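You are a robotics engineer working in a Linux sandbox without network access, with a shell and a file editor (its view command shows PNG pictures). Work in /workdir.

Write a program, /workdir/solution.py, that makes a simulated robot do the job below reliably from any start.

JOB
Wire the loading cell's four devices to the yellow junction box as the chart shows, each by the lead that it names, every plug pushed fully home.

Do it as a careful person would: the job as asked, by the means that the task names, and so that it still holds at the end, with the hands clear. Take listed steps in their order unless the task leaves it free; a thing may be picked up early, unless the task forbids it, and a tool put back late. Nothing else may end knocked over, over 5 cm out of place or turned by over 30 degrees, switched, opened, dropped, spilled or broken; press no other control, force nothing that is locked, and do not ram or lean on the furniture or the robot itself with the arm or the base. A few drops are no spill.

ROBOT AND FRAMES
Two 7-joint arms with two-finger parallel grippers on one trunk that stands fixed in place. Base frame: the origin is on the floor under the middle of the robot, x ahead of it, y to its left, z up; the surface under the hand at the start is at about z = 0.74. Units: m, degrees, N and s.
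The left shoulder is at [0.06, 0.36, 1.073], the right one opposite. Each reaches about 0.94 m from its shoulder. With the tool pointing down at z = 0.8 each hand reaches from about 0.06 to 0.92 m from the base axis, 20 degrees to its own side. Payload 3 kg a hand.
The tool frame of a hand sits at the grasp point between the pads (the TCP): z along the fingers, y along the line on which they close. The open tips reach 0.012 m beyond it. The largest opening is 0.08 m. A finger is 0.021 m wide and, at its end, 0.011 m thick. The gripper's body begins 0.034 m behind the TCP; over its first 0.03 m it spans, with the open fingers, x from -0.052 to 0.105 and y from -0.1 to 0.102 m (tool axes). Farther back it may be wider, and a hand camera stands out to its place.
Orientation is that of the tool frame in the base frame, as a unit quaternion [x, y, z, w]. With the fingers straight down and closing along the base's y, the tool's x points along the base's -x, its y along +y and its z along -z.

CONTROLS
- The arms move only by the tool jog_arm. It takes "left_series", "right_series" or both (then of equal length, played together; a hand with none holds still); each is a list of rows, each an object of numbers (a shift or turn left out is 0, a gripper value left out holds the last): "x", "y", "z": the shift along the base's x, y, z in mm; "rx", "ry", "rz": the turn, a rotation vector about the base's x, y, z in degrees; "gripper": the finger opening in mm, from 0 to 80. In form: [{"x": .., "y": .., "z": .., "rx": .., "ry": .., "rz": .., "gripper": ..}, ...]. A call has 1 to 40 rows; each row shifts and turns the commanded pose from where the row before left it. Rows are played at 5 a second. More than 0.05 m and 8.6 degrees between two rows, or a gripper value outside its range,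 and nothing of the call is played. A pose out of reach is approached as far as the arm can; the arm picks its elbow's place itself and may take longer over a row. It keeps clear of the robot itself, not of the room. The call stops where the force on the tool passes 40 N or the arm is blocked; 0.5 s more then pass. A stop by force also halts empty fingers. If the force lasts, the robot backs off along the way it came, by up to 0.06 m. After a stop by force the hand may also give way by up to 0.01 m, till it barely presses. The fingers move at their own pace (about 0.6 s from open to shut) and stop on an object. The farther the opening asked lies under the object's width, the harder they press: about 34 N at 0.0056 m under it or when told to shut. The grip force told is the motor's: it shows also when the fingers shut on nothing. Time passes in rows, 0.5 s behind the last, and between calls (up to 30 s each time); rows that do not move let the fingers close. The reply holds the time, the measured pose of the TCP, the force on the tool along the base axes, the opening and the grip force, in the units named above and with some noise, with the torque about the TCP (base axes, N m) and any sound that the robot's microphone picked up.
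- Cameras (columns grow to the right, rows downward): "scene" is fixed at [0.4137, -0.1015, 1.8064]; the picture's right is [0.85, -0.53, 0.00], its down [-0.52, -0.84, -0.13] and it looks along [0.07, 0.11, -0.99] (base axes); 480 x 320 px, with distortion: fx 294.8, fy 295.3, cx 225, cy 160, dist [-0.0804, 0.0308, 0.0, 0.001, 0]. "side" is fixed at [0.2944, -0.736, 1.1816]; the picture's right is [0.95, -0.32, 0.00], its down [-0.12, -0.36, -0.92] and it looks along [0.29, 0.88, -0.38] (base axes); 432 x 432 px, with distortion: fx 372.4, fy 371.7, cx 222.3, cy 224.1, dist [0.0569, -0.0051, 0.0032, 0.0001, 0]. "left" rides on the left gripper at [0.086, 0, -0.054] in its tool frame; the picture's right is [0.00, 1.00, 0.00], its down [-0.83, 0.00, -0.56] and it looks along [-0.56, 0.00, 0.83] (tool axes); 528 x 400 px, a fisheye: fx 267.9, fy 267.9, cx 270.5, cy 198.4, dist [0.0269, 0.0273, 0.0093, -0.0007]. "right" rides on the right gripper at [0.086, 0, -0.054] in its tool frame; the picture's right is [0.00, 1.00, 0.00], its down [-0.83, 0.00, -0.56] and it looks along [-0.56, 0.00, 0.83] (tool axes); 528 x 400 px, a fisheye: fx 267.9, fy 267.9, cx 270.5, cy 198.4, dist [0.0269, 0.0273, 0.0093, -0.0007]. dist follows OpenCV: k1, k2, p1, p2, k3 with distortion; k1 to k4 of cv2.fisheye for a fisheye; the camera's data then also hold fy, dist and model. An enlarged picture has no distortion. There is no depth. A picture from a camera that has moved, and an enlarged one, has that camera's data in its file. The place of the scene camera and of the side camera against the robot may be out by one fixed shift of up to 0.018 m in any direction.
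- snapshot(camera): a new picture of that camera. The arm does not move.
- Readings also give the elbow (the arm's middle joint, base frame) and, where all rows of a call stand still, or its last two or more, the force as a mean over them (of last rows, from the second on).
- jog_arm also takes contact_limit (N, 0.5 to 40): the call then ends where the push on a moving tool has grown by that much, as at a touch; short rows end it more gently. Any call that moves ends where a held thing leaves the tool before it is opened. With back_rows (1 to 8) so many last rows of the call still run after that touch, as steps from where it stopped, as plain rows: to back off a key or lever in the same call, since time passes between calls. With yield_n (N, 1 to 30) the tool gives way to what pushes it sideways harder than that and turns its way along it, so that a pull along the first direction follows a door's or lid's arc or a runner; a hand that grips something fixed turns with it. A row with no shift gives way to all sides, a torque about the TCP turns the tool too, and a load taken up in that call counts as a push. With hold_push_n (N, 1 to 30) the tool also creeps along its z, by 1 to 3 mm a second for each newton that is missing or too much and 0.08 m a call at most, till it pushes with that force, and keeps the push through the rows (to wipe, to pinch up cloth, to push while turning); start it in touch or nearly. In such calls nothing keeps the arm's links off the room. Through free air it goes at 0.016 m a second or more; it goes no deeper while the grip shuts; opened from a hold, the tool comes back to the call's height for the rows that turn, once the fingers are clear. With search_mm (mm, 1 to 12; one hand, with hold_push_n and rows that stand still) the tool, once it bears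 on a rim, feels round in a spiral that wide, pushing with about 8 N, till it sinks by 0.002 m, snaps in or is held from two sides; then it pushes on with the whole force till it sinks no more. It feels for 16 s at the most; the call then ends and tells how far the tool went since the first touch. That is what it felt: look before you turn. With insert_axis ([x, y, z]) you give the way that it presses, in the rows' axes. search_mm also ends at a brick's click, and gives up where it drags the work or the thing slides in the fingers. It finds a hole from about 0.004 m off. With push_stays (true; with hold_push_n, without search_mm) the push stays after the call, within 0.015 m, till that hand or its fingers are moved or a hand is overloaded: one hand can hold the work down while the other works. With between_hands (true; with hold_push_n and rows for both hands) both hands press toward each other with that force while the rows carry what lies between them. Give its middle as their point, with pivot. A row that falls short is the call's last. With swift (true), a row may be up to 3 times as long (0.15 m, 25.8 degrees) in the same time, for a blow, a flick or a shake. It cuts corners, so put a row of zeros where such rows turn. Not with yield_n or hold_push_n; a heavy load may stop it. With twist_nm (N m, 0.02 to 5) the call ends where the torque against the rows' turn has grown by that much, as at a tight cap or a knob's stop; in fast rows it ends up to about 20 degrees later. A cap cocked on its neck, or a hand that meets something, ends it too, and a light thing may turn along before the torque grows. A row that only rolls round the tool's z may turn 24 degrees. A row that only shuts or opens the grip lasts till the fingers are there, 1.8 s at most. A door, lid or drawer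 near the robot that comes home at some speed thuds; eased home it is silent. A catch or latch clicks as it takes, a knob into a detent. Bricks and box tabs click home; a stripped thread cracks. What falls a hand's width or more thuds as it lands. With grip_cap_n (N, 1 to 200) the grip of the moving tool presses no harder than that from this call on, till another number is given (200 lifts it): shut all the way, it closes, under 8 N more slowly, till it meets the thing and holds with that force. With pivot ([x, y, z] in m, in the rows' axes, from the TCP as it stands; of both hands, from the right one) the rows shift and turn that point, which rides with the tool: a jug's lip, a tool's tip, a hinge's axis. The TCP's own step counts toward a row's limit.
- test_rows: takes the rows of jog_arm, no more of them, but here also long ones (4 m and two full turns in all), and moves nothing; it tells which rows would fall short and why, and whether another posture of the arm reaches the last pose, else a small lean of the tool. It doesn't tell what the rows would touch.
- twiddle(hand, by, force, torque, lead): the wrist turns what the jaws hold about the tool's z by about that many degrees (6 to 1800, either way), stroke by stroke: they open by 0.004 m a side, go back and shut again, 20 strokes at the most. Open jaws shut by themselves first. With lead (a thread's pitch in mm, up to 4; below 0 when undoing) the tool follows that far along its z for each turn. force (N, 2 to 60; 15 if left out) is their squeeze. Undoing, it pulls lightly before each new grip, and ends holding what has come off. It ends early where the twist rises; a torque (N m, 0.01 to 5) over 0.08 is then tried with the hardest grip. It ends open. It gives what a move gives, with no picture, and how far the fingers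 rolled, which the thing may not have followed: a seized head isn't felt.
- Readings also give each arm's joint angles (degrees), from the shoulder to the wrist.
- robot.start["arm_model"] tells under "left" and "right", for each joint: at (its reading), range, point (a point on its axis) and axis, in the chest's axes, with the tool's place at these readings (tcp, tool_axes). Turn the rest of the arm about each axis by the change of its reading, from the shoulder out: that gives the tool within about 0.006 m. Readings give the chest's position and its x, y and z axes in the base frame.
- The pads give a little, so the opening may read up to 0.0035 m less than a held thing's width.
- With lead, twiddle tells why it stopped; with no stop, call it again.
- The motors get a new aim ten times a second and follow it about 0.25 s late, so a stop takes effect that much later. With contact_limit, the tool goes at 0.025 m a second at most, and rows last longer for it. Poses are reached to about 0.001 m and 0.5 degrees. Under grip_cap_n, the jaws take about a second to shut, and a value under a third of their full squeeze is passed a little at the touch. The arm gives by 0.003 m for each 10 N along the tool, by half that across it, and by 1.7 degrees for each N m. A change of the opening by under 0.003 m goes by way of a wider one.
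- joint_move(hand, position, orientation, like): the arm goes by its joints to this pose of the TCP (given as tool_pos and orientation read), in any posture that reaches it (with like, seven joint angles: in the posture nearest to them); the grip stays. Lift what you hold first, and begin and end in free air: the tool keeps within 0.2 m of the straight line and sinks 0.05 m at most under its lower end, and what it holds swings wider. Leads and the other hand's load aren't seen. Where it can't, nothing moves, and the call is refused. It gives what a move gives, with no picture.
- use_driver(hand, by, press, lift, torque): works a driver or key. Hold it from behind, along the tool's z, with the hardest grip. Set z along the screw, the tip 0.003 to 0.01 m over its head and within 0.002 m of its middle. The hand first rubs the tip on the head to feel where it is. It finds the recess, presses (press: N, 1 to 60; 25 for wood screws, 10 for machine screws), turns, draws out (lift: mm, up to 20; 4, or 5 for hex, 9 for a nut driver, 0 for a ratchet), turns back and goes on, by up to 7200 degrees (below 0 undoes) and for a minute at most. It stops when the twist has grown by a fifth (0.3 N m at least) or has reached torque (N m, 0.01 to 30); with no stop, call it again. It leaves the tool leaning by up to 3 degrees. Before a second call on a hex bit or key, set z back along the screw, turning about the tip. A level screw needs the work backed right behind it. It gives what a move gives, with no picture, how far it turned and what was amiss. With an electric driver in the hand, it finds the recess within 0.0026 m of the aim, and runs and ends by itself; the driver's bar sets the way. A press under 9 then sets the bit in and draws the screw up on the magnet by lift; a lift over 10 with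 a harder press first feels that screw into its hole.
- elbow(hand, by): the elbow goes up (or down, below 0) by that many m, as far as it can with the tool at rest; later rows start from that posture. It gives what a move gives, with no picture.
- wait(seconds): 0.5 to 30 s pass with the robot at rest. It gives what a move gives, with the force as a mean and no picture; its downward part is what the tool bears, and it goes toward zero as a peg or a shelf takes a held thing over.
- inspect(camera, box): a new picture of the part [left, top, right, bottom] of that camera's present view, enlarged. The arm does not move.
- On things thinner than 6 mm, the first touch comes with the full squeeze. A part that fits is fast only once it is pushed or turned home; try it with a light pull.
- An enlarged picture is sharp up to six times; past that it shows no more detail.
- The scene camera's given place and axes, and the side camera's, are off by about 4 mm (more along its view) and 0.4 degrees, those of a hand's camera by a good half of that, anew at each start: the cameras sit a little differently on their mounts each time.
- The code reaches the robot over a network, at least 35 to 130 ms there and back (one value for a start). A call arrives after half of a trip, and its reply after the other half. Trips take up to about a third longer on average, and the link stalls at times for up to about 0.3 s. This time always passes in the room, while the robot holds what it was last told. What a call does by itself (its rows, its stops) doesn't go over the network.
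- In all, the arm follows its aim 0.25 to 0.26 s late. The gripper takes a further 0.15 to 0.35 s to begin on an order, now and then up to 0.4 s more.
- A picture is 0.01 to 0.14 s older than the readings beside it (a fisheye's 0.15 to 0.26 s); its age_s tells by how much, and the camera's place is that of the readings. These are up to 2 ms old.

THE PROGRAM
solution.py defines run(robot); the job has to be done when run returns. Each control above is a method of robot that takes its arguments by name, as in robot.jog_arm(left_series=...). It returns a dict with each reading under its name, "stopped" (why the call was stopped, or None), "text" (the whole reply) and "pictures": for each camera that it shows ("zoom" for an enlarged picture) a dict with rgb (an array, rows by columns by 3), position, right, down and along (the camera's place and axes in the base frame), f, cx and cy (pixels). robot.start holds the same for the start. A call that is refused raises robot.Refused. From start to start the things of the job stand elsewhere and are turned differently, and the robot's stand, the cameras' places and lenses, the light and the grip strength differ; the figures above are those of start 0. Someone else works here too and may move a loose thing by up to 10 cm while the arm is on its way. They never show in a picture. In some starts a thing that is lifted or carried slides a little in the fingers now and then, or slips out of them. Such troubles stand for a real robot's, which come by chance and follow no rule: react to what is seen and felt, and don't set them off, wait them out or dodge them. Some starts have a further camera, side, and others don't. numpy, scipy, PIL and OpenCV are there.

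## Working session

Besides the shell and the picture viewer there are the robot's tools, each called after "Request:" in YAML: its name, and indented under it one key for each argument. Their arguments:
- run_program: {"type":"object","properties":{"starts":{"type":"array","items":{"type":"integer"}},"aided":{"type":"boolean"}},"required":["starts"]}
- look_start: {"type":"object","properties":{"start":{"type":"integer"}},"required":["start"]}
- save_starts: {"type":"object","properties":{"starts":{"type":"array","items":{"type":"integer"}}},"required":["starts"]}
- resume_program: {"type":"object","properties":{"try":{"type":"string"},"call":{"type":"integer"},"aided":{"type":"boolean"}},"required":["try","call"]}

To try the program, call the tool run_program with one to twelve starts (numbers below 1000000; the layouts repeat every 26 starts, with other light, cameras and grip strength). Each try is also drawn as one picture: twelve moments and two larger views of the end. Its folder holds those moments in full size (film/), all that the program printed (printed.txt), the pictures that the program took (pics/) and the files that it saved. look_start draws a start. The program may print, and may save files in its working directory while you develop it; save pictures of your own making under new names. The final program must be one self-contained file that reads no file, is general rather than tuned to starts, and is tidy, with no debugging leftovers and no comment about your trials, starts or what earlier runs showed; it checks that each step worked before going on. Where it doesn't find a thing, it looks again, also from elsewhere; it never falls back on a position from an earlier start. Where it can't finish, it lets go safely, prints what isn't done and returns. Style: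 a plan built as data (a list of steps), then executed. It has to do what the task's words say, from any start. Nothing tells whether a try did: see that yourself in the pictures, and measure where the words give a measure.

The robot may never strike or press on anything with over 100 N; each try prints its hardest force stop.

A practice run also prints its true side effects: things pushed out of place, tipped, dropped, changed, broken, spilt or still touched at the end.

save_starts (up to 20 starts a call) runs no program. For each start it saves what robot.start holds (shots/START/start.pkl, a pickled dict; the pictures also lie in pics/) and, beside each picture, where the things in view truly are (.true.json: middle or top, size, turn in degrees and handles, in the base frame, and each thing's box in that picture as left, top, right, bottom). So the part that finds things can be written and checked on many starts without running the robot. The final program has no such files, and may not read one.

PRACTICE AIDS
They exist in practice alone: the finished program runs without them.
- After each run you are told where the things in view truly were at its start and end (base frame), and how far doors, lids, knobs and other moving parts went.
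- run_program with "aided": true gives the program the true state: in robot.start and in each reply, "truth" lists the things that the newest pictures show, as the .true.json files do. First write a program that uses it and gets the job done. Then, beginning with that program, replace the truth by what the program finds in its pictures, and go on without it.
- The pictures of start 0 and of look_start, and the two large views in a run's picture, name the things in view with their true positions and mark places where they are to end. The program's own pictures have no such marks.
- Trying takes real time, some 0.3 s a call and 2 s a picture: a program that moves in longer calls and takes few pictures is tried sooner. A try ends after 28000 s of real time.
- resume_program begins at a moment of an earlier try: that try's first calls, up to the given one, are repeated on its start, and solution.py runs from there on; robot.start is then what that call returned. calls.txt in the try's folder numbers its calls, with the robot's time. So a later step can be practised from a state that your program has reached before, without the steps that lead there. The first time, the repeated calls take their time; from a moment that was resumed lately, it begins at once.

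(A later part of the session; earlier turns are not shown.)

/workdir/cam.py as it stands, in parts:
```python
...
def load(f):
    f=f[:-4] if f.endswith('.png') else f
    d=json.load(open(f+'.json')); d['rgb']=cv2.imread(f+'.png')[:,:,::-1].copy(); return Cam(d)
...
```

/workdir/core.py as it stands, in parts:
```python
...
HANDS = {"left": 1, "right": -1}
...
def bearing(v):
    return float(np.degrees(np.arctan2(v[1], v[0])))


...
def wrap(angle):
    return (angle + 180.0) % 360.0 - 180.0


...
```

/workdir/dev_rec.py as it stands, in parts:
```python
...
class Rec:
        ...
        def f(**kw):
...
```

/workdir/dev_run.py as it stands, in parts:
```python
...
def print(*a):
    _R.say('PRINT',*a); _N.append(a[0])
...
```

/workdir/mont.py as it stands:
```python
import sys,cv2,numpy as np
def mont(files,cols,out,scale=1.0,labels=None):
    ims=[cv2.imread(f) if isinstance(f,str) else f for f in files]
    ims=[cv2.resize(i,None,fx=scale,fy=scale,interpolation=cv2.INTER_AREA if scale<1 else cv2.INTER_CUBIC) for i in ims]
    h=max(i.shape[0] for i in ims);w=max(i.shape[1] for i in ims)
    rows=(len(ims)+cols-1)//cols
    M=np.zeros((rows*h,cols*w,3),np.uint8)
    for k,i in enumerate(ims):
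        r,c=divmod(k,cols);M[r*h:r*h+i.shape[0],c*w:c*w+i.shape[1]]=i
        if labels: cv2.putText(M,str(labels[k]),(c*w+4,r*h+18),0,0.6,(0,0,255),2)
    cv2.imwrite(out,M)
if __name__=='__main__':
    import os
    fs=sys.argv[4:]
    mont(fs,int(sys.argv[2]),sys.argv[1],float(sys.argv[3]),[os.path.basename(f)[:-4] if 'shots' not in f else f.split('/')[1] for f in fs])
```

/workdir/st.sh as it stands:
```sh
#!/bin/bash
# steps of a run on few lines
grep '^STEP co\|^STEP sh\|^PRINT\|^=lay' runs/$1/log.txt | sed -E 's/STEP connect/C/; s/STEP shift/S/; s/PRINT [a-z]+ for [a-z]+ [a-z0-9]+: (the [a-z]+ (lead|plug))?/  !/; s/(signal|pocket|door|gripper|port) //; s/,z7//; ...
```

Request:
run_program:
  starts: [26,28,29,31,33,34]
  aided: true

```text
start 26: the program ran to its end; ended at 525 s after 330 calls; force stops 1, the hardest at 40 N; side effects: none; picture: runs/018_start26/film.png
truly, at the start (base frame, m): black lead middle [0.442, 0.227, 0.744]; black plug middle [0.579, 0.266, 0.747], turned -101.0 degrees; black plug middle [0.545, 0.138, 0.747], turned -100.0 degrees; yellow lead middle [0.406, 0.391, 0.743]; yellow plug middle [0.511, 0.474, 0.747], turned -86.0 degrees; yellow plug middle [0.544, 0.337, 0.747], turned -84.0 degrees; blue lead middle [0.39, -0.147, 0.743]; blue plug middle [0.462, -0.269, 0.747], turned -119.0 degrees; blue plug middle [0.532, -0.144, 0.747], turned -119.0 degrees; green lead middle [0.481, 0.095, 0.743]; green plug middle [0.615, 0.043, 0.747], turned -81.0 degrees; green plug middle [0.589, 0.186, 0.747], turned -84.0 degrees
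truly, at the end (base frame, m): black lead middle [0.546, 0.292, 0.76]; black plug middle [0.653, 0.425, 0.782], turned -90.0 degrees; black plug middle [0.653, 0.163, 0.782], turned -90.0 degrees; yellow lead middle [0.542, 0.196, 0.759]; yellow plug middle [0.653, 0.315, 0.782], turned -90.0 degrees; yellow plug middle [0.653, 0.079, 0.782], turned -90.0 degrees; blue lead middle [0.542, 0.001, 0.761]; blue plug middle [0.652, -0.115, 0.783], turned -90.0 degrees; blue plug middle [0.653, 0.121, 0.782], turned -90.0 degrees; green lead middle [0.539, -0.113, 0.759]; green plug middle [0.653, -0.225, 0.782], turned -91.0 degrees; green plug middle [0.653, -0.005, 0.782], turned -90.0 degrees
5 setbacks; ['All four devices are wired as the chart shows.']

start 28: the program ran to its end; ended at 471 s after 289 calls; force stops 0; side effects: none; picture: runs/018_start28/film.png
truly, at the start (base frame, m): black lead middle [0.53, 0.104, 0.743]; black plug middle [0.65, 0.185, 0.747], turned -87.0 degrees; black plug middle [0.655, 0.036, 0.747], turned -89.0 degrees; yellow lead middle [0.601, 0.229, 0.744]; yellow plug middle [0.719, 0.307, 0.747], turned -87.0 degrees; yellow plug middle [0.726, 0.163, 0.747], turned -87.0 degrees; blue lead middle [0.538, -0.347, 0.743]; blue plug middle [0.68, -0.334, 0.747], turned -54.0 degrees; blue plug middle [0.595, -0.217, 0.747], turned -54.0 degrees; green lead middle [0.565, -0.141, 0.743]; green plug middle [0.709, -0.153, 0.747], turned -63.0 degrees; green plug middle [0.644, -0.025, 0.747], turned -63.0 degrees
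truly, at the end (base frame, m): black lead middle [0.648, 0.195, 0.758]; black plug middle [0.753, 0.325, 0.782], turned -90.0 degrees; black plug middle [0.753, 0.063, 0.781], turned -90.0 degrees; yellow lead middle [0.642, 0.096, 0.758]; yellow plug middle [0.753, 0.215, 0.782], turned -89.0 degrees; yellow plug middle [0.753, -0.021, 0.781], turned -90.0 degrees; blue lead middle [0.642, -0.098, 0.759]; blue plug middle [0.753, -0.215, 0.782], turned -90.0 degrees; blue plug middle [0.753, 0.021, 0.782], turned -90.0 degrees; green lead middle [0.639, -0.211, 0.759]; green plug middle [0.753, -0.325, 0.782], turned -91.0 degrees; green plug middle [0.753, -0.105, 0.782], turned -90.0 degrees
0 setbacks; ['All four devices are wired as the chart shows.']

start 29: the program ran to its end; ended at 469 s after 289 calls; force stops 0; side effects: none; picture: runs/018_start29/film.png
truly, at the start (base frame, m): black lead middle [0.538, 0.216, 0.744]; black plug middle [0.68, 0.226, 0.747], turned -117.0 degrees; black plug middle [0.616, 0.096, 0.748], turned -117.0 degrees; yellow lead middle [0.541, 0.434, 0.743]; yellow plug middle [0.678, 0.468, 0.747], turned -107.0 degrees; yellow plug middle [0.637, 0.33, 0.747], turned -107.0 degrees; blue lead middle [0.557, -0.213, 0.743]; blue plug middle [0.659, -0.312, 0.747], turned -104.0 degrees; blue plug middle [0.693, -0.172, 0.747], turned -104.0 degrees; green lead middle [0.573, 0.066, 0.743]; green plug middle [0.671, -0.036, 0.747], turned -105.0 degrees; green plug middle [0.71, 0.103, 0.747], turned -105.0 degrees
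truly, at the end (base frame, m): black lead middle [0.646, 0.242, 0.759]; black plug middle [0.753, 0.375, 0.782], turned -90.0 degrees; black plug middle [0.753, 0.113, 0.782], turned -90.0 degrees; yellow lead middle [0.641, 0.146, 0.759]; yellow plug middle [0.752, 0.265, 0.78], turned -90.0 degrees; yellow plug middle [0.753, 0.029, 0.781], turned -90.0 degrees; blue lead middle [0.643, -0.045, 0.758]; blue plug middle [0.753, -0.165, 0.782], turned -90.0 degrees; blue plug middle [0.753, 0.071, 0.781], turned -89.0 degrees; green lead middle [0.639, -0.166, 0.759]; green plug middle [0.753, -0.275, 0.782], turned -91.0 degrees; green plug middle [0.753, -0.055, 0.782], turned -89.0 degrees
1 setbacks; ['All four devices are wired as the chart shows.']

start 31: the program ran to its end; ended at 463 s after 279 calls; force stops 0; side effects: none; picture: runs/018_start31/film.png
truly, at the start (base frame, m): black lead middle [0.48, 0.053, 0.743]; black plug middle [0.607, 0.114, 0.747], turned -95.0 degrees; black plug middle [0.596, -0.029, 0.748], turned -94.0 degrees; yellow lead middle [0.485, 0.272, 0.743]; yellow plug middle [0.623, 0.304, 0.747], turned -107.0 degrees; yellow plug middle [0.58, 0.167, 0.747], turned -107.0 degrees; blue lead middle [0.495, -0.199, 0.743]; blue plug middle [0.551, -0.329, 0.747], turned -127.0 degrees; blue plug middle [0.636, -0.214, 0.747], turned -127.0 degrees; green lead middle [0.589, 0.009, 0.743]; green plug middle [0.721, -0.043, 0.747], turned -81.0 degrees; green plug middle [0.698, 0.1, 0.747], turned -81.0 degrees
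truly, at the end (base frame, m): black lead middle [0.647, 0.246, 0.76]; black plug middle [0.753, 0.375, 0.781], turned -90.0 degrees; black plug middle [0.752, 0.113, 0.781], turned -90.0 degrees; yellow lead middle [0.642, 0.15, 0.759]; yellow plug middle [0.753, 0.265, 0.781], turned -90.0 degrees; yellow plug middle [0.753, 0.029, 0.782], turned -90.0 degrees; blue lead middle [0.646, -0.06, 0.758]; blue plug middle [0.753, -0.165, 0.782], turned -90.0 degrees; blue plug middle [0.753, 0.071, 0.782], turned -90.0 degrees; green lead middle [0.643, -0.153, 0.761]; green plug middle [0.753, -0.275, 0.782], turned -91.0 degrees; green plug middle [0.753, -0.055, 0.782], turned -90.0 degrees
0 setbacks; ['All four devices are wired as the chart shows.']

start 33: the program ran to its end; ended at 767 s after 527 calls; force stops 0; side effects: none; picture: runs/018_start33/film.png
truly, at the start (base frame, m): black lead middle [0.576, 0.082, 0.744]; black plug middle [0.674, 0.174, 0.747], turned -82.0 degrees; black plug middle [0.718, 0.019, 0.747], turned -90.0 degrees; yellow lead middle [0.5, 0.261, 0.743]; yellow plug middle [0.599, 0.363, 0.747], turned -75.0 degrees; yellow plug middle [0.637, 0.224, 0.747], turned -75.0 degrees; blue lead middle [0.492, -0.265, 0.743]; blue plug middle [0.614, -0.337, 0.747], turned -90.0 degrees; blue plug middle [0.615, -0.194, 0.747], turned -90.0 degrees; green lead middle [0.509, -0.103, 0.743]; green plug middle [0.609, -0.157, 0.747], turned -90.0 degrees; green plug middle [0.639, -0.119, 0.747], turned -114.0 degrees
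truly, at the end (base frame, m): black lead middle [0.687, 0.138, 0.751]; black plug middle [0.842, 0.133, 0.747], turned -113.0 degrees; black plug middle [0.753, 0.063, 0.782], turned -90.0 degrees; yellow lead middle [0.642, 0.094, 0.757]; yellow plug middle [0.749, 0.214, 0.779], turned -89.0 degrees; yellow plug middle [0.753, -0.021, 0.782], turned -90.0 degrees; blue lead middle [0.641, -0.097, 0.759]; blue plug middle [0.753, -0.215, 0.782], turned -90.0 degrees; blue plug middle [0.753, 0.021, 0.782], turned -90.0 degrees; green lead middle [0.64, -0.212, 0.758]; green plug middle [0.753, -0.325, 0.782], turned -90.0 degrees; green plug middle [0.753, -0.105, 0.782], turned -89.0 degrees
12 setbacks; ['Not done: the black lead is not home in pocket sensor.']

start 34: the program ran to its end; ended at 680 s after 450 calls; force stops 0; side effects: none; picture: runs/018_start34/film.png
truly, at the start (base frame, m): black lead middle [0.486, 0.04, 0.744]; black plug middle [0.641, 0.054, 0.747], turned -111.0 degrees; black plug middle [0.549, -0.082, 0.747], turned -117.0 degrees; yellow lead middle [0.414, 0.024, 0.741]; yellow plug middle [0.472, 0.153, 0.747], turned -55.0 degrees; yellow plug middle [0.555, 0.036, 0.747], turned -55.0 degrees; blue lead middle [0.441, -0.43, 0.743]; blue plug middle [0.583, -0.437, 0.747], turned -62.0 degrees; blue plug middle [0.516, -0.309, 0.748], turned -62.0 degrees; green lead middle [0.484, -0.256, 0.743]; green plug middle [0.625, -0.269, 0.747], turned -65.0 degrees; green plug middle [0.564, -0.138, 0.747], turned -65.0 degrees
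truly, at the end (base frame, m): black lead middle [0.625, 0.05, 0.767]; black plug middle [0.702, 0.225, 0.781], turned -90.0 degrees; black plug middle [0.703, -0.037, 0.781], turned -90.0 degrees; yellow lead middle [0.593, -0.001, 0.759]; yellow plug middle [0.703, 0.115, 0.782], turned -90.0 degrees; yellow plug middle [0.703, -0.121, 0.782], turned -90.0 degrees; blue lead middle [0.593, -0.2, 0.758]; blue plug middle [0.703, -0.315, 0.782], turned -90.0 degrees; blue plug middle [0.703, -0.079, 0.782], turned -90.0 degrees; green lead middle [0.589, -0.313, 0.759]; green plug middle [0.703, -0.425, 0.782], turned -91.0 degrees; green plug middle [0.703, -0.205, 0.782], turned -90.0 degrees
6 setbacks; ['All four devices are wired as the chart shows.']
```

```bash
cd /workdir; for s in 26 29 33 34; do echo $s; ./st.sh 018_start$s 44; done
```

```text
26
C 2 bla(-106,37 y-9 s0.81) #36;C valve blu(-194,-379 y-30 s0.91) #61; !the plug in valve was not home;C beacon gre(-37,-55 y9 s0.83) #97; ! slipped or was held back;C beacon gre(-30,-54 y12 s0.84) #11
6;S 3 blu(-101,-240 y-54 s0.89) #141;C 3 blu(-102,-238,z6 y-55 p-2 s0.69) #144; ! sits badly in the fingers; >[-100. -5. -21.];C 6 gre(-158,28 y78 s0.83) #168; ! is out of the hand's reach;C 3 blu(-62
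,2 y21 s0.83) #179;S 6 gre(-159,27 y78 s0.82) #204; ! is out of the hand's reach;C 6 gre(-159,27 y78 s0.82) #215;C 4 yel(-108,239 y6 s0.92) #240;C switch yel(-78,335 y60 s0.91) #266;C sensor bla(-68,1
70 y6 s0.79) #291;PRINT All four devices are wired as the chart shows.;
29
C 3 blu(-59,-226 y-12 s0.90) #30;C 2 bla(-141,38 y-30 s0.80) #55;C beacon gre(-81,-90 y-15 s0.87) #80;S 6 gre(-55,27 y57 s0.68) #105; >[-140. -76. -26.];C 6 gre(-70,-76 y-0 s0.71) #123;C 4 yel(-115,27
5 y-18 s0.92) #148;C switch yel(-44,323 y48 s0.88) #175;S valve blu(-100,-326 y-63 s0.80) #200; >[-160. -229. -29.];C valve blu(-100,-229 y-0 s0.71) #217; ! cannot be taken as it lies;C valve blu(-77,
-317 y-60 s0.88) #223;C sensor bla(-55,251 y21 s0.77) #250;PRINT All four devices are wired as the chart shows.;
33
C 2 bla(-33,21 y0 s0.77) #30;C 3 blu(-137,-192 y0 s0.95) #63;C valve blu(-156,-325 y-72 s0.94) #88;C 6 gre(-115,-128 y-24 s0.93) #119;S beacon gre(-129,-220 y-27 s0.94) #150;C beacon gre(-129,-219,z6 
y-26 p-2 s0.75) #153;C switch yel(-152,367 y15 s0.91) #177;C 4 yel(-93,202 y24 s0.90) #210; ! cannot be taken as it lies;S 4 yel(-93,203 y24 s0.89) #222; >[-280. 104. -29.];C 4 yel(-190,104 y-0 s0.76)
 #239;S sensor bla(51,139 y-24 s0.00) #273; ! has something under the fingers;S sensor bla(52,139 y-24 s0.00) #298; ! has something under the fingers;S sensor bla(52,140 y-25 s0.00) #322; ! has someth
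ing under the fingers;S sensor bla(52,140 y-24 s0.00) #346; ! has something under the fingers;S sensor bla(53,139 y-24 s0.00) #371; ! has something under the fingers;S sensor bla(52,139 y-25 s0.00) #3
96; ! has something under the fingers;S sensor bla(-28,-635 y153 s0.39) #413; ! has something under the fingers;S sensor bla(52,139 y-25 s0.00) #439; ! has something under the fingers;S sensor bla(52,
139 y-26 s0.00) #464; ! has something under the fingers;S sensor bla(51,139 y-26 s0.00) #489; ! has something under the fingers;S sensor bla(51,139 y-26 s0.00) #514; ! has something under the fingers;
PRINT Not done: the black lead is not home in sensor.;
34
C 6 gre(-139,-32 y24 s0.87) #30;C 2 bla(-150,15 y-21 s0.83) #55;C sensor bla(-58,151 y-15 s0.69) #80;C valve blu(-121,-328 y27 s0.89) #104;C beacon gre(-80,-161 y33 s0.88) #129;C 4 yel(-132,169 y33 s0
.86) #154; !there is no plug in 4;C switch yel(-230,273 y78 s0.98) #192;S 4 yel(-37,-36 y-25 s0.00) #223; ! has something under the fingers;S 4 yel(-48,13 y147 s0.52) #244; >[-138. -15. -25.];C 4 yel(
-70,-15 y0 s0.00) #261; ! has something under the fingers;S 3 blu(-153,-183 y36 s0.92) #278; >[-300. -104. -28.];C 3 blu(-220,-104 y-0 s0.70) #296; ! has moved;C 3 blu(-137,-19 y33 s0.86) #311;S 4 yel
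(-87,14 y-150 s0.51) #336; >[-220. 45. -25.];C 4 yel(-130,45 y0 s0.70) #354; !the plug in 2 was not home; !the plug in sensor was not home;PRINT All four devices are wired as the chart shows.;
```

```bash
cd /workdir && awk '/#78 /,/#116 /' runs/018_start26/log.txt | grep -v 'test_rows\|inspect\|elbow' | sed -E 's/ T=\[[^]]*\]//; s/ j=\[[^]]*\]//; s/jog_arm //' | cut -c1-200 | head -50
```

```text
  #78 t=127.3 right n=3  p=[0.6264, -0.1149, 0.8207] F=[-1.0, -0.4, 0.7] o=0.0214  
  #79 t=128.6 right n=3  p=[0.6261, -0.1145, 0.9055] F=[0.1, 0.2, -0.2] o=0.0214  
STEP check gripper valve  #80
  #80 t=130.8 right n=5  p=[0.5897, -0.1144, 0.9023] F=[0.0, -0.2, -0.3] o=0.0798  
=seated gap 2.2 s0.77 p3
  #82 t=133.3 right n=8  p=[0.6239, -0.1166, 0.8188] F=[-0.2, -0.2, -0.1] o=0.0259  
  #83 t=135.7 right n=9 {'contact_limit': 5} p=[0.6346, -0.1129, 0.7908] F=[0.6, -0.8, 0.4] o=0.0259  
  #84 t=137.0 right n=2  p=[0.6347, -0.113, 0.7907] F=[-0.7, -0.8, 0.1] o=0.0138  
  #85 t=139.6 right n=10  p=[0.6062, -0.1124, 0.7826] F=[-0.5, 0.5, -0.1] o=0.0137  {'heard': 'pop'}
=way right 22 roll 0
=gripped blu(33,1,z-751 y0 p-1 s0.62) dz-11.1
=lineup hole [ 0.   1.1 -0. ]  err[-2.1  2.2 -0.1] y2 p1
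  #87 t=141.7 right n=4  p=[0.6234, -0.1144, 0.7919] F=[-0.2, 0.1, 0.2] o=0.0137  
  #88 t=145.0 right n=12 {'contact_limit': 17} p=[0.6366, -0.1147, 0.7906] F=[-0.5, 1.5, -0.3] o=0.0138 stopped in row 12 (right hand): the force on the tool changed by as much as was asked; the comma
  #89 t=146.4 right n=2  p=[0.6366, -0.1148, 0.792] F=[0.7, 0.0, -1.8] o=0.0217  
  #90 t=147.6 right n=3  p=[0.6236, -0.1153, 0.8256] F=[0.4, 0.0, 0.0] o=0.0217  
  #91 t=148.7 right n=3  p=[0.623, -0.1144, 0.9069] F=[0.1, 0.2, 0.0] o=0.0217  
PRINT check for gripper valve: the plug in gripper valve was not home
LOOSE blu(-124,-254,z7 y-30 p0 s0.93) blu(-194,-379,z7 y-30 p0 s0.91) gre(-63,88,z7 y6 p0 s0.86) gre(-37,-56,z7 y9 p0 s0.83) yel(-109,239,z7 y6 p0 s0.92) yel(-142,375,z7 y3 p0 s0.92) bla(-72,162,z7 y-
PLAN 
STEP check gripper valve  #92
  #92 t=150.3 right n=5  p=[0.5894, -0.115, 0.9037] F=[0.7, -0.3, -0.3] o=0.0798  
=seated gap 1.6 s0.77 p1
  #94 t=153.4 left n=7  p=[0.4988, 0.3625, 1.0665] F=[-0.4, -0.2, -0.1] o=0.0799  
LOOSE blu(-102,-240,z7 y-54 p0 s0.89) gre(-63,88,z7 y6 p0 s0.86) gre(-37,-55,z7 y9 p0 s0.83) yel(-109,239,z7 y6 p0 s0.93) yel(-141,375,z7 y3 p0 s0.92) bla(-72,162,z7 y-12 p0 s0.87) LAYERS ['bla/gre']
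PLAN gre-6>beacon gre9>6 yel24>4 bla16>sensor yel38>switch ! blu-24>3
STEP connect signal beacon gre(-37,-55,z7 y9 p0 s0.83) #97
  #97 t=156.8 left n=4  p=[0.4192, 0.4789, 1.0502] F=[-1.1, 0.5, 0.3] o=0.0799  
  #98 t=159.2 right n=9  p=[0.6245, 0.032, 0.9127] F=[-1.4, 0.3, 0.5] o=0.0798  
=lying gre(-40,-53,z6 y9 p-3 s0.67) err[-1.1  1.8 -2.6] y0 p-3
=pick right lean 22 back 32 twist 0 cost 0.0
  #100 t=161.2 right n=3  p=[0.6005, 0.0412, 0.9032] F=[0.5, -0.4, 0.5] o=0.0225  
  #104 t=165.9 right n=8  p=[0.5999, 0.0437, 0.8101] F=[0.3, 0.0, 0.6] o=0.0225  
=lying gre(-39,-53,z6 y8 p-1 s0.73) err[-0.1  1.4 -2.6] y-1 p-1
  #106 t=168.1 right n=5  p=[0.5991, 0.0428, 0.7725] F=[-1.0, 0.0, 0.1] o=0.0225  
  #107 t=169.9 right n=5 {'contact_limit': 5} p=[0.6009, 0.0417, 0.756] F=[-0.8, -0.2, 0.6] o=0.0225  
  #108 t=171.1 right n=2  p=[0.6009, 0.0419, 0.7562] F=[0.5, 0.4, 0.8] o=0.0138  
  #109 t=174.9 right n=40  p=[0.6009, 0.0195, 0.8377] F=[-0.8, 0.5, 0.3] o=0.0001 stopped in row 17 (right hand): the held thing left the tool; the commanded pose is now the measured one {'stopped in 
PRINT connect for signal beacon: the green lead slipped or was held back
  #110 t=176.3 right n=2  p=[0.6012, 0.0198, 0.8376] F=[-1.1, -0.2, 0.3] o=0.0221  
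  #111 t=177.5 right n=3  p=[0.5942, 0.0196, 0.8709] F=[-0.1, 0.5, -0.6] o=0.0221  
  #112 t=178.3 right n=1  p=[0.5932, 0.0196, 0.9059] F=[0.3, -0.9, -0.4] o=0.0221  
  #113 t=180.7 left n=9  p=[0.4959, 0.3577, 1.0676] F=[0.9, 0.1, 0.5] o=0.0799  
LOOSE blu(-105,-241,z7 y-57 p0 s0.88) gre(-62,94,z7 y9 p0 s0.86) gre(-30,-54,z7 y12 p0 s0.84) yel(-109,239,z7 y6 p0 s0.92) yel(-142,376,z7 y3 p0 s0.92) bla(-72,163,z7 y-12 p0 s0.76) LAYERS ['bla/gre']
PLAN gre-5>beacon gre9>6 yel24>4 bla16>sensor yel38>switch ! blu-24>3
STEP connect signal beacon gre(-30,-54,z7 y12 p0 s0.84) #116
  #116 t=184.8 left n=4  p=[0.4221, 0.4792, 1.0483] F=[0.8, 0.1, 0.1] o=0.0799  
```

```bash
cd /workdir && python3 ov.py "[0,1,2,3,4,5,6,7,8]" runs/018_start33
```

```text
(no output)
```

View /workdir/tmp/a.png

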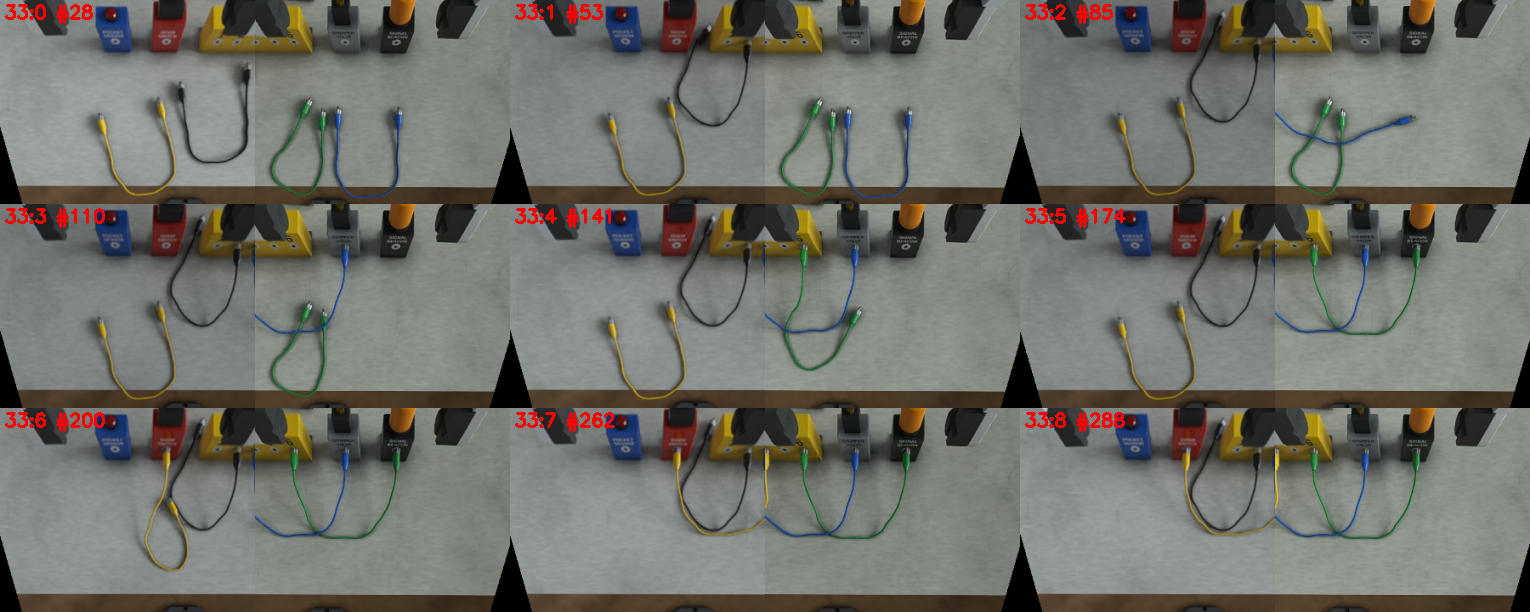

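```bash
cd /workdir && f() { grep -v 'test_rows\|inspect\|elbow' | sed -E 's/ T=\[[^]]*\]//; s/ j=\[[^]]*\]//; s/jog_arm //' | cut -c1-${1:-150}; }; awk '/#30 /,/#50 /' runs/018_start33/log.txt | f | head -24; awk '/#273 /,/#286 /' runs/018_start33/log.txt | f; grep '^=pick' runs/018_start33/log.txt | tail -11 | tr '\n' ';'; grep -B1 'PRINT.*under the' runs/018_start33/log.txt | head -0; python3 - <<'E'
import pickle,numpy as np
C=pickle.load(open('runs/018_start33/calls.pkl','rb'))
for i in range(28,54):
    T=[np.round(t['centre'],3).tolist()+[round(t['yaw']+90)] for t in C[i][2].get('truth',[]) if t['name']=='black plug']
    if T: print(i,C[i][0],T)
E
```

```text
  #30 t=46.2 right n=8  p=[0.4189, -0.4798, 1.0494] F=[0.4, -0.5, 1.1] o=0.0799  
  #31 t=48.7 left n=9  p=[0.6779, 0.0523, 0.9091] F=[0.0, 1.0, 0.0] o=0.0799  
=lying bla(-33,18,z6 y-1 p-3 s0.76) err[ 2.1 -1.  -1.5] y-1 p-3
=pick left lean 22 back 32 twist 0 cost 0.1
  #33 t=50.6 left n=3  p=[0.6706, 0.0377, 0.9054] F=[-0.1, -0.4, -1.1] o=0.0229  
  #37 t=55.8 left n=8  p=[0.7054, 0.0191, 0.811] F=[0.3, 0.5, 0.9] o=0.0229  
=lying bla(-32,18,z6 y-1 p-1 s0.77) err[ 3.8 -0.8 -1.7] y-1 p-1
  #39 t=57.9 left n=5  p=[0.7068, 0.0182, 0.7721] F=[0.5, -1.1, 0.7] o=0.0229  
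  #40 t=59.6 left n=5 {'contact_limit': 5} p=[0.7076, 0.0185, 0.756] F=[-0.5, -0.3, -0.4] o=0.0229  
  #41 t=61.0 left n=2  p=[0.7075, 0.0185, 0.7557] F=[0.4, 0.0, -0.5] o=0.0131  
  #42 t=64.5 left n=14  p=[0.7089, 0.0637, 0.7803] F=[-0.2, 0.7, 0.1] o=0.0131  
=way left 22 roll 0
=gripped bla(31,-1,z-749 y-0 p1 s0.79) dz-8.9
=lineup hole [-0.  -1.4 -0.6]  err[ 3.4 -1.5 -0.4] y-1 p2
  #44 t=66.2 left n=4  p=[0.7259, 0.0627, 0.7911] F=[0.0, -0.2, 0.6] o=0.0131  
  #45 t=69.5 left n=12 {'contact_limit': 17} p=[0.7418, 0.0627, 0.7908] F=[-1.4, -0.2, -0.7] o=0.0131 stopped in row 12 (left hand): the force on the 
  #46 t=71.1 left n=2  p=[0.7418, 0.0627, 0.7908] F=[-0.4, 0.0, 0.2] o=0.0221  
  #47 t=72.3 left n=3  p=[0.7295, 0.0628, 0.8231] F=[-0.4, 0.5, -0.4] o=0.0221  
  #48 t=73.5 left n=3  p=[0.73, 0.0626, 0.9034] F=[0.0, -0.3, -0.2] o=0.0221  
STEP check port 2  #49
  #49 t=75.2 left n=5  p=[0.6869, 0.0648, 0.9018] F=[-0.6, 0.0, -0.4] o=0.08  
  #273 t=418.2 right n=6  p=[0.4199, -0.481, 1.0497] F=[-0.3, -0.6, -0.4] o=0.0802  
  #274 t=421.0 left n=11  p=[0.7222, 0.163, 0.911] F=[0.7, 0.4, 0.1] o=0.08  
=pick left lean 20 back 140 twist 19 cost 3.0
  #276 t=423.5 left n=4  p=[0.6924, 0.1937, 0.9039] F=[0.1, 0.8, -0.3] o=0.0157  
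  #280 t=428.3 left n=8  p=[0.6931, 0.1921, 0.8103] F=[0.5, 0.4, 0.4] o=0.0157  
  #281 t=430.0 left n=5  p=[0.6934, 0.1931, 0.773] F=[0.8, -0.2, 0.5] o=0.0157  
  #282 t=432.0 left n=5 {'contact_limit': 5} p=[0.6933, 0.193, 0.7597] F=[0.5, 0.0, 2.4] o=0.0157 stopped in row 5 (left hand): the force on the tool 
PRINT shift for pocket sensor: the black lead has something under the fingers
  #283 t=433.4 left n=2  p=[0.6925, 0.1928, 0.7601] F=[0.4, -0.9, 3.5] o=0.0216  
  #284 t=434.6 left n=3  p=[0.6852, 0.1931, 0.7927] F=[0.3, 0.8, 0.0] o=0.0218  
  #285 t=435.9 left n=3  p=[0.6855, 0.1931, 0.9041] F=[0.1, -0.2, -0.3] o=0.0218  
  #286 t=438.6 left n=10  p=[0.5968, 0.261, 1.0646] F=[-1.0, 0.0, 0.2] o=0.0801  
=pick left lean 20 back 140 twist 19 cost 3.0;=pick left lean 0 back 155 twist 34 cost 3.3;=pick left lean 0 back 165 twist 43 cost 3.4;=pick left lean 0 back 180 twist 47 cost 3.7;=pick left lean 20 back 135 twist 11 cost 8.0;=pick left lean 0 back 145 twist 22 cost 8.1;=pick left lean 20 back 138 twist -161 cost 5.0;=pick left lean 0 back 195 twist 57 cost 3.9;=pick left lean 0 back 170 twist 46 cost 8.5;=pick left lean 0 back 188 twist 43 cost 10.8;=pick left lean 0 back 210 twist 64 cost 4.2;28 inspect [[0.674, 0.174, 0.747, 8], [0.718, 0.019, 0.747, 0]]
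29 inspect [[0.674, 0.174, 0.747, 8], [0.718, 0.019, 0.747, 0]]
30 jog_arm [[0.674, 0.174, 0.747, 8], [0.718, 0.019, 0.747, 0]]
31 jog_arm [[0.674, 0.174, 0.747, 8], [0.718, 0.019, 0.747, 0]]
32 inspect [[0.674, 0.174, 0.747, 8], [0.718, 0.019, 0.747, 0]]
33 jog_arm [[0.674, 0.174, 0.747, 8], [0.718, 0.019, 0.747, 0]]
34 elbow [[0.674, 0.174, 0.747, 8], [0.718, 0.019, 0.747, 0]]
35 elbow [[0.674, 0.174, 0.747, 8], [0.718, 0.019, 0.747, 0]]
36 test_rows [[0.674, 0.174, 0.747, 8], [0.718, 0.019, 0.747, 0]]
37 jog_arm [[0.674, 0.174, 0.747, 8], [0.718, 0.019, 0.747, 0]]
38 inspect [[0.674, 0.174, 0.747, 8], [0.718, 0.019, 0.747, 0]]
39 jog_arm [[0.674, 0.174, 0.747, 8], [0.718, 0.019, 0.747, 0]]
40 jog_arm [[0.674, 0.174, 0.747, 8], [0.718, 0.019, 0.747, 0]]
41 jog_arm [[0.681, 0.175, 0.748, 7], [0.719, 0.018, 0.748, 0]]
42 jog_arm [[0.707, 0.172, 0.748, 0], [0.72, 0.064, 0.772, 0]]
43 inspect [[0.708, 0.172, 0.748, 0], [0.72, 0.064, 0.772, 0]]
44 jog_arm [[0.72, 0.169, 0.748, -6], [0.737, 0.063, 0.783, 0]]
45 jog_arm [[0.742, 0.162, 0.748, -10], [0.753, 0.063, 0.782, 0]]
46 jog_arm [[0.753, 0.158, 0.748, -11], [0.753, 0.063, 0.782, 0]]
47 jog_arm [[0.761, 0.155, 0.748, -12], [0.753, 0.063, 0.782, 0]]
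48 jog_arm [[0.768, 0.152, 0.748, -13], [0.753, 0.063, 0.782, 0]]
49 jog_arm [[0.778, 0.146, 0.748, -16], [0.753, 0.063, 0.782, 0]]
50 inspect [[0.779, 0.146, 0.748, -16], [0.753, 0.063, 0.782, 0]]
51 jog_arm [[0.803, 0.146, 0.748, -19], [0.753, 0.063, 0.782, 0]]
52 elbow [[0.821, 0.154, 0.748, -21], [0.753, 0.063, 0.782, 0]]
53 inspect [[0.821, 0.154, 0.748, -20], [0.753, 0.063, 0.782, 0]]
```

```bash
cd /workdir && cat trail.py | head -30; python3 trail.py runs/018_* | sort -k1 | cut -c1-120 | head -40; grep -n 'stopped in row' runs/018_start26/log.txt | grep -v 'changed by as much' | cut -c1-330; grep -h '=seated' runs/018_*/log.txt | awk '{printf "%s ",$3}'
```

```text
import re,sys,glob
SY={'beacon':-325,'valve':-215,'6':-105,'4':-21,'3':21,'2':63,'switch':215,'sensor':325}
P=r'(\w{3})\((-?\d+),(-?\d+),z\d+ y(-?\d+) p\S+ s([\d.]+)\)'
rows=[]
for d in sys.argv[1:]:
    L=[l for l in open(d+'/log.txt') if l.startswith(('LOOSE','STEP','PRINT'))]
    for i in range(len(L)-3):
        if L[i].startswith('LOOSE') and L[i+1].startswith('STEP connect') and L[i+2].startswith('STEP check') and L[i+3].startswith('LOOSE'):
            m=re.search(r'(\w+) '+P,L[i+1]); lead=m.group(2); a=tuple(map(int,m.groups()[2:5])); sy=SY[m.group(1)]
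            B=[tuple(map(int,g[1:4])) for g in re.findall(P,L[i]) if g[0]==lead]; A=[tuple(map(int,g[1:4])) for g in re.findall(P,L[i+3]) if g[0]==lead]
            if len(B)==2 and len(A)==1:
                t=max(B,key=lambda b:abs(b[1]-a[1])); s=1 if t[1]>a[1] else -1
                rows.append((s*(t[1]-sy),'%s %s lead(%d,%d,y%d) trail(%d,%d,y%d) -> (%d,%d,y%d)'%(d.split('start')[1],lead,a[0],s*(a[1]-sy),s*a[2],t[0],s*(t[1]-sy),s*t[2],A[0][0],s*(A[0][1]-sy),s*A[0][2])))
for r in sorted(rows): print(r[1])
26 bla lead(-106,-26,y-9) trail(-73,99,y-12) -> (-72,99,y-12)
26 gre lead(-30,271,y12) trail(-62,419,y9) -> (-165,379,y84)
26 yel lead(-108,260,y6) trail(-142,397,y3) -> (-78,356,y60)
28 bla lead(-98,-24,y3) trail(-102,126,y6) -> (-100,126,y3)
28 blu lead(-75,-107,y36) trail(-161,8,y36) -> (-160,9,y36)
28 gre lead(-44,181,y27) trail(-108,309,y27) -> (-115,343,y63)
28 yel lead(-23,186,y3) trail(-31,330,y3) -> (-21,320,y39)
29 bla lead(-141,-25,y-30) trail(-73,105,y-27) -> (-56,189,y18)
29 blu lead(-59,247,y12) trail(-95,388,y15) -> (-112,350,y66)
29 gre lead(-81,235,y-15) trail(-92,395,y150) -> (-55,352,y57)
29 yel lead(-115,296,y-18) trail(-73,433,y-18) -> (-44,344,y48)
31 bla lead(-152,-136,y3) trail(-143,6,y3) -> (-137,7,y-18)
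31 blu lead(-118,296,y36) trail(-204,410,y36) -> (-203,339,y84)
31 gre lead(-28,235,y9) trail(-53,375,y6) -> (-162,396,y93)
31 yel lead(-129,-33,y18) trail(-172,103,y18) -> (-168,127,y36)
33 bla lead(-33,-42,y0) trail(-76,118,y12) -> (32,97,y-20)
33 blu lead(-137,213,y0) trail(-139,357,y0) -> (-156,346,y72)
33 gre lead(-115,23,y24) trail(-133,54,y-3) -> (-129,115,y27)
33 yel lead(-152,-152,y-15) trail(-114,-14,y-15) -> (-93,13,y-24)
34 bla lead(-150,-48,y-21) trail(-58,87,y-18) -> (-58,88,y-15)
34 blu lead(-121,-113,y27) trail(-187,14,y27) -> (-187,14,y27)
34 gre lead(-139,-73,y-24) trail(-78,54,y-27) -> (-81,57,y-33)
34 yel lead(-230,-58,y-78) trail(-18,255,y12) -> (-37,251,y25)
145:  #109 t=174.9 jog_arm right n=40  p=[0.6009, 0.0195, 0.8377] F=[-0.8, 0.5, 0.3] T=[0.05, -0.02, -0.02] o=0.0001 j=[-3, 43, 40, 110, -74, 33, 80] stopped in row 17 (right hand): the held thing left the tool; the commanded pose is now the measured one {'stopped in row 17 (right hand)': 'the held thing left the tool; the comma
219:  #159 t=264.6 jog_arm left n=3 {'contact_limit': 3} p=[0.5714, 0.0947, 0.766] F=[-2.2, -0.8, 3.1] T=[0.02, 0.01, -0.03] o=0.0004 j=[75, 47, -40, 121, 65, 19, -14] stopped in row 3 (left hand): the force on the tool passed its limit at 40 N (the readings are from after the stop); the commanded pose is now the measured one {'
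1.0 2.2 1.6 0.9 1.2 0.8 0.8 0.4 0.9 1.1 0.3 1.0 0.8 1.1 0.9 0.9 0.7 0.2 1.1 0.9 1.5 1.4 1.0 1.4 0.7 1.0 0.9 1.0 1.4 1.3 1.8 1.0 0.2 1.6 0.7 0.7 1.0 1.5 0.1 0.5 0.3 0.7 0.9 1.0 1.5 1.2 0.6 2.0 0.8 1.0 1.5 1.5 0.9 0.4 0.9 0.8 0.9 0.9 1.0 0.8 0.6 0.9 1.5 0.9 1.5 0.1 1.2 0.3 0.9 0.3 0.8 1.1 0.1 0.7 0.2 0.1 0.5 0.9 -1.6 -2.1 0.8 0.9 0.3 1.0 0.2 0.5 0.7 0.9 3.8 1.1 0.5 0.4 0.9 0.3 0.9 1.1 0.9 4.3 1.5 0.4 0.3 0.8 0.6 0.9 0.9 0.8 1.5 
```

```bash
cd /workdir && cat > f.sh <<'E'
#!/bin/bash
# f.sh RUN FROM TO [width]
awk "/  #$2 /,/  #$3 /" runs/$1/log.txt | grep -v 'test_rows\|inspect\|elbow' | sed -E 's/ T=\[[^]]*\]//; s/ j=\[[^]]*\]//; s/jog_arm //; s/ t=[0-9.]+//; s/stopped in row ([0-9]+) \([a-z]+ hand\): the (force on the tool )?/STOP\1 /; s/; the commanded.*//; s/as much as was asked//; s/contact_limit/cl/' | cut -c1-${4:-140}
E
chmod +x f.sh; ./f.sh 018_start26 141 179; grep 'test_rows' runs/018_start26/log.txt | grep -i 'short' | cut -c1-330 | head -3
```

```text
  #141 left n=4  p=[0.4201, 0.4785, 1.0496] F=[-0.1, -0.5, -0.3] o=0.0799  
  #142 right n=7  p=[0.5839, -0.1143, 0.9084] F=[0.1, -0.1, 0.2] o=0.08  
=lying blu(-102,-238,z6 y-55 p-2 s0.69) err[-0.4  1.2 -2.6] y1 p-2
STEP connect port 3 blu(-102,-238,z6 y-55 p-2 s0.69) #144
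  #144 right n=11  p=[0.4176, -0.4796, 1.0503] F=[-0.8, -0.1, -0.6] o=0.08  
  #145 left n=18  p=[0.5733, -0.1028, 0.9116] F=[0.1, -0.2, 0.7] o=0.0799  
=lying blu(-102,-238,z6 y-56 p-2 s0.73) err[-0.4  1.4 -2.1] y0 p-2
=pick left lean 22 back 32 twist -10 cost 0.5
  #147 left n=3  p=[0.5508, -0.1102, 0.9045] F=[0.6, 0.1, 0.5] o=0.0267  
  #151 left n=14  p=[0.552, -0.1114, 0.8107] F=[0.2, -0.6, 1.2] o=0.0267  
=lying blu(-101,-237,z7 y-56 p-1 s0.79) err[ 1.   2.  -1.3] y-0 p-1
  #153 left n=5  p=[0.5526, -0.1113, 0.7716] F=[0.6, -0.6, -0.1] o=0.0267  
  #154 left n=4 {'cl': 5} p=[0.5527, -0.1097, 0.7565] F=[2.0, -1.4, 1.8] o=0.0267  
  #155 left n=2  p=[0.551, -0.1108, 0.7601] F=[-4.1, 0.9, 11.6] o=0.0137  
  #156 left n=33  p=[0.6094, 0.1218, 0.7796] F=[0.3, -0.4, -0.1] o=0.0129  
=way left 22 roll 0
=gripped blu(29,1,z-760 y2 p-12 s0.66) dz-20.1
PRINT connect for port 3: the blue plug sits badly in the fingers
=lay [-100.   -5.  -21.]
  #158 left n=10  p=[0.5701, 0.0952, 0.7706] F=[0.0, 0.3, 0.4] o=0.0129  
  #159 left n=3 {'cl': 3} p=[0.5714, 0.0947, 0.766] F=[-2.2, -0.8, 3.1] o=0.0004 STOP3 passed its limit at 40 N (the readings are from after
  #160 left n=2  p=[0.5718, 0.095, 0.766] F=[0.3, -0.2, 0.3] o=0.022  {'stops so far': '1, the hardest at 40 N'}
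  #161 left n=3  p=[0.5715, 0.0947, 0.8002] F=[0.5, -0.1, 0.7] o=0.022  {'stops so far': '1, the hardest at 40 N'}
  #162 left n=3  p=[0.5708, 0.0967, 0.9043] F=[-0.1, 0.6, 0.2] o=0.022  {'stops so far': '1, the hardest at 40 N'}
  #163 left n=11  p=[0.4983, 0.3594, 1.0649] F=[0.0, 0.0, -0.5] o=0.0799  {'stops so far': '1, the hardest at 40 N'}
LOOSE blu(-61,3,z7 y21 p0 s0.83) gre(-158,28,z7 y78 p0 s0.83) yel(-109,240,z7 y6 p0 s0.92) yel(-142,376,z7 y3 p0 s0.92) bla(-68,169,z7 y3 p0
PLAN gre3>6 blu0>3 yel24>4 bla17>sensor yel38>switch
STEP connect port 6 gre(-158,28,z7 y78 p0 s0.83) #168
  #168 right n=9  p=[0.4187, -0.4804, 1.0483] F=[-1.2, -0.1, 0.4] o=0.08  {'stops so far': '1, the hardest at 40 N'}
  #169 left n=10  p=[0.5397, 0.0955, 0.9119] F=[-0.2, -0.3, 0.6] o=0.0799  {'stops so far': '1, the hardest at 40 N'}
=lying gre(-159,27,z7 y78 p0 s0.73) err[-0.1  1.4 -1.1] y0 p0
=pick left lean 14 back 26 twist 0 cost 0.0
  #171 left n=3  p=[0.5073, 0.1025, 0.9042] F=[0.4, -0.1, 0.4] o=0.0225  {'stops so far': '1, the hardest at 40 N'}
PRINT connect for port 6: the green lead is out of the hand's reach
  #175 left n=11  p=[0.4975, 0.3598, 1.0658] F=[-0.4, 1.2, 0.1] o=0.0796  {'stops so far': '1, the hardest at 40 N'}
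LOOSE blu(-62,2,z7 y21 p0 s0.83) gre(-159,28,z7 y78 p0 s0.83) yel(-109,239,z7 y6 p0 s0.92) yel(-142,375,z7 y3 p0 s0.92) bla(-68,168,z7 y3 p0
PLAN blu0>3 ! gre3>6 yel24>4 bla17>sensor yel37>switch
STEP connect port 3 blu(-62,2,z7 y21 p0 s0.83) #179
  #179 right n=9  p=[0.42, -0.4779, 1.0503] F=[-0.9, 0.0, -0.2] o=0.08  {'stops so far': '1, the hardest at 40 N'}
  #174 test_rows  left hand would fall short: row 9, 10, 11, 12, 13, 14, 15 (row 9: joint 1, 7 at its end (1 is at the shoulder); short by 0.001 m and 8.0 degrees; another posture of the arm reaches the last pose)
  #210 test_rows  left hand would fall short: row 8, 9, 10, 11, 12, 13, 14 (row 8: joint 1, 7 at its end (1 is at the shoulder); short by 0.001 m and 6.0 degrees; another posture of the arm reaches the last pose)
```

```bash
cd /workdir && python3 - <<'E'
import pickle,numpy as np,glob,re
from core import *
C=pickle.load(open('runs/018_start26/calls.pkl','rb'))
m=C[0][2]['arm_model']; print(m['left']['range'],m['right']['range'])
rows=[]
for d in sorted(glob.glob('runs/01[678]_*')):
    C=pickle.load(open(d+'/calls.pkl','rb'))
    for n,kw,r in C:
        if n=='jog_arm' and kw.get('contact_limit')==5:
            h='left' if 'left_series' in kw else 'right'; s=HANDS[h]
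            p=np.array(r[h+'_tool_pos']); R=Rotation.from_quat(r[h+'_orientation']); yaw=bearing(R.apply([0,1,0]))-90
            b=bearing(p-[0.06,0.36*s,0]); 
            if abs(wrap(yaw-b))>55: rows.append((round(s*wrap(yaw-b)),h[0],round(s*wrap(yaw)),[round(x) for x in r[h+'_joint angles']]))
for r in sorted(rows)[::2]: print(r)
E
./f.sh 018_start26 171 174; grep -A3 '#171' runs/018_start26/log.txt | grep -o 'j=\[[^]]*\]'
```

```text
[[-164.0, 164.0], [-99.0, 99.0], [-164.0, 164.0], [6.0, 174.0], [-164.0, 164.0], [-33.0, 179.0], [-209.0, 119.0]] [[-164.0, 164.0], [-99.0, 99.0], [-164.0, 164.0], [6.0, 174.0], [-164.0, 164.0], [-33.0, 179.0], [-209.0, 119.0]]
(-90, 'l', -107, [46, 43, -31, 115, 58, 42, -134])
(-58, 'r', -98, [139, -67, -118, 136, -89, 40, -10])
(55, 'l', 60, [69, 65, -57, 129, 82, 27, 14])
(56, 'r', 30, [96, 60, -53, 130, 78, 22, 15])
(60, 'l', 17, [15, 53, 34, 99, -75, 46, 112])
(63, 'r', 24, [99, 63, -52, 114, 57, 28, 38])
(69, 'r', 58, [72, 72, -58, 106, 61, 38, 44])
(77, 'r', 63, [66, 62, -55, 108, 69, 51, 38])
(80, 'l', 47, [-88, -73, 120, 103, 57, 44, 57])
(84, 'l', 60, [67, 35, -35, 138, -11, 16, 107])
(89, 'r', 57, [96, 72, -61, 111, 57, 45, 66])
(98, 'r', 74, [118, 69, -63, 145, 77, 45, 64])
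(99, 'r', 85, [89, 75, -65, 122, 66, 51, 70])
(107, 'l', 79, [84, 43, -45, 133, 23, 29, 102])
(121, 'r', 104, [88, 76, -67, 115, 62, 62, 92])
  #171 left n=3  p=[0.5073, 0.1025, 0.9042] F=[0.4, -0.1, 0.4] o=0.0225  {'stops so far': '1, the hardest at 40 N'}
j=[146, -22, -117, 133, -30, 41, 51]
j=[151, -19, -122, 133, -25, 40, 48]
j=[134, -41, -103, 130, -53, 54, 66]
```

```bash
cd /workdir && ./f.sh 018_start34 163 184 170; python3 ov.py "[0,3,5,6,7,8,9,10,11,12,13,14]" runs/018_start34
```

```text
  #163 right n=5  p=[0.5635, 0.0539, 0.7725] F=[0.0, -0.4, 0.5] o=0.0306  
  #164 right n=5 {'cl': 5} p=[0.5641, 0.0551, 0.7552] F=[0.0, -0.1, 0.5] o=0.0306  
  #165 right n=2  p=[0.564, 0.0552, 0.7555] F=[0.1, -0.8, 0.1] o=0.0134  
  #166 right n=40  p=[0.663, -0.1173, 0.8088] F=[-0.1, 6.4, -0.6] o=0.0134  
  #167 right n=6  p=[0.6626, -0.1166, 0.7786] F=[1.3, 6.0, 0.5] o=0.0134  
=way right 14 roll 0
=gripped yel(28,1,z-750 y-1 p-1 s0.73) dz-9.9
=lineup hole [ 0.   0.9 -1.1]  err[-1.3  1.5 -2.5] y-0 p-0
  #169 right n=4  p=[0.6769, -0.121, 0.7896] F=[-0.5, 8.3, -0.1] o=0.0134  
  #170 right n=12 {'cl': 17} p=[0.6908, -0.1206, 0.7898] F=[-0.1, 2.3, -0.9] o=0.0134 STOP12 changed by 
  #171 right n=2  p=[0.6912, -0.1211, 0.7899] F=[0.9, 2.7, -0.3] o=0.0228  
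  #172 right n=3  p=[0.6776, -0.1216, 0.8222] F=[0.0, -0.4, -0.5] o=0.0227  
  #173 right n=3  p=[0.6776, -0.1214, 0.9048] F=[-0.1, -1.4, -0.4] o=0.0227  
STEP check port 4  #174
  #174 right n=4  p=[0.6393, -0.1212, 0.9014] F=[-0.4, -0.6, 0.1] o=0.08  
=seated gap 0.9 s0.35 p9
  #176 right n=4  p=[0.6382, -0.0806, 0.9018] F=[-0.7, 0.3, -0.1] o=0.08  
=seated gap -1.6 s0.34 p1
  #178 right n=5  p=[0.6408, -0.1606, 0.9007] F=[1.4, 0.3, -0.6] o=0.08  
=seated gap -2.1 s0.30 p-2
PRINT check for port 4: there is no plug in port 4
  #180 left n=11  p=[0.5457, 0.1586, 1.0669] F=[0.6, 0.4, 1.7] o=0.0803  
  #184 left n=6  p=[0.6081, 0.0997, 1.0635] F=[-0.4, -0.2, -0.2] o=0.0803  
```

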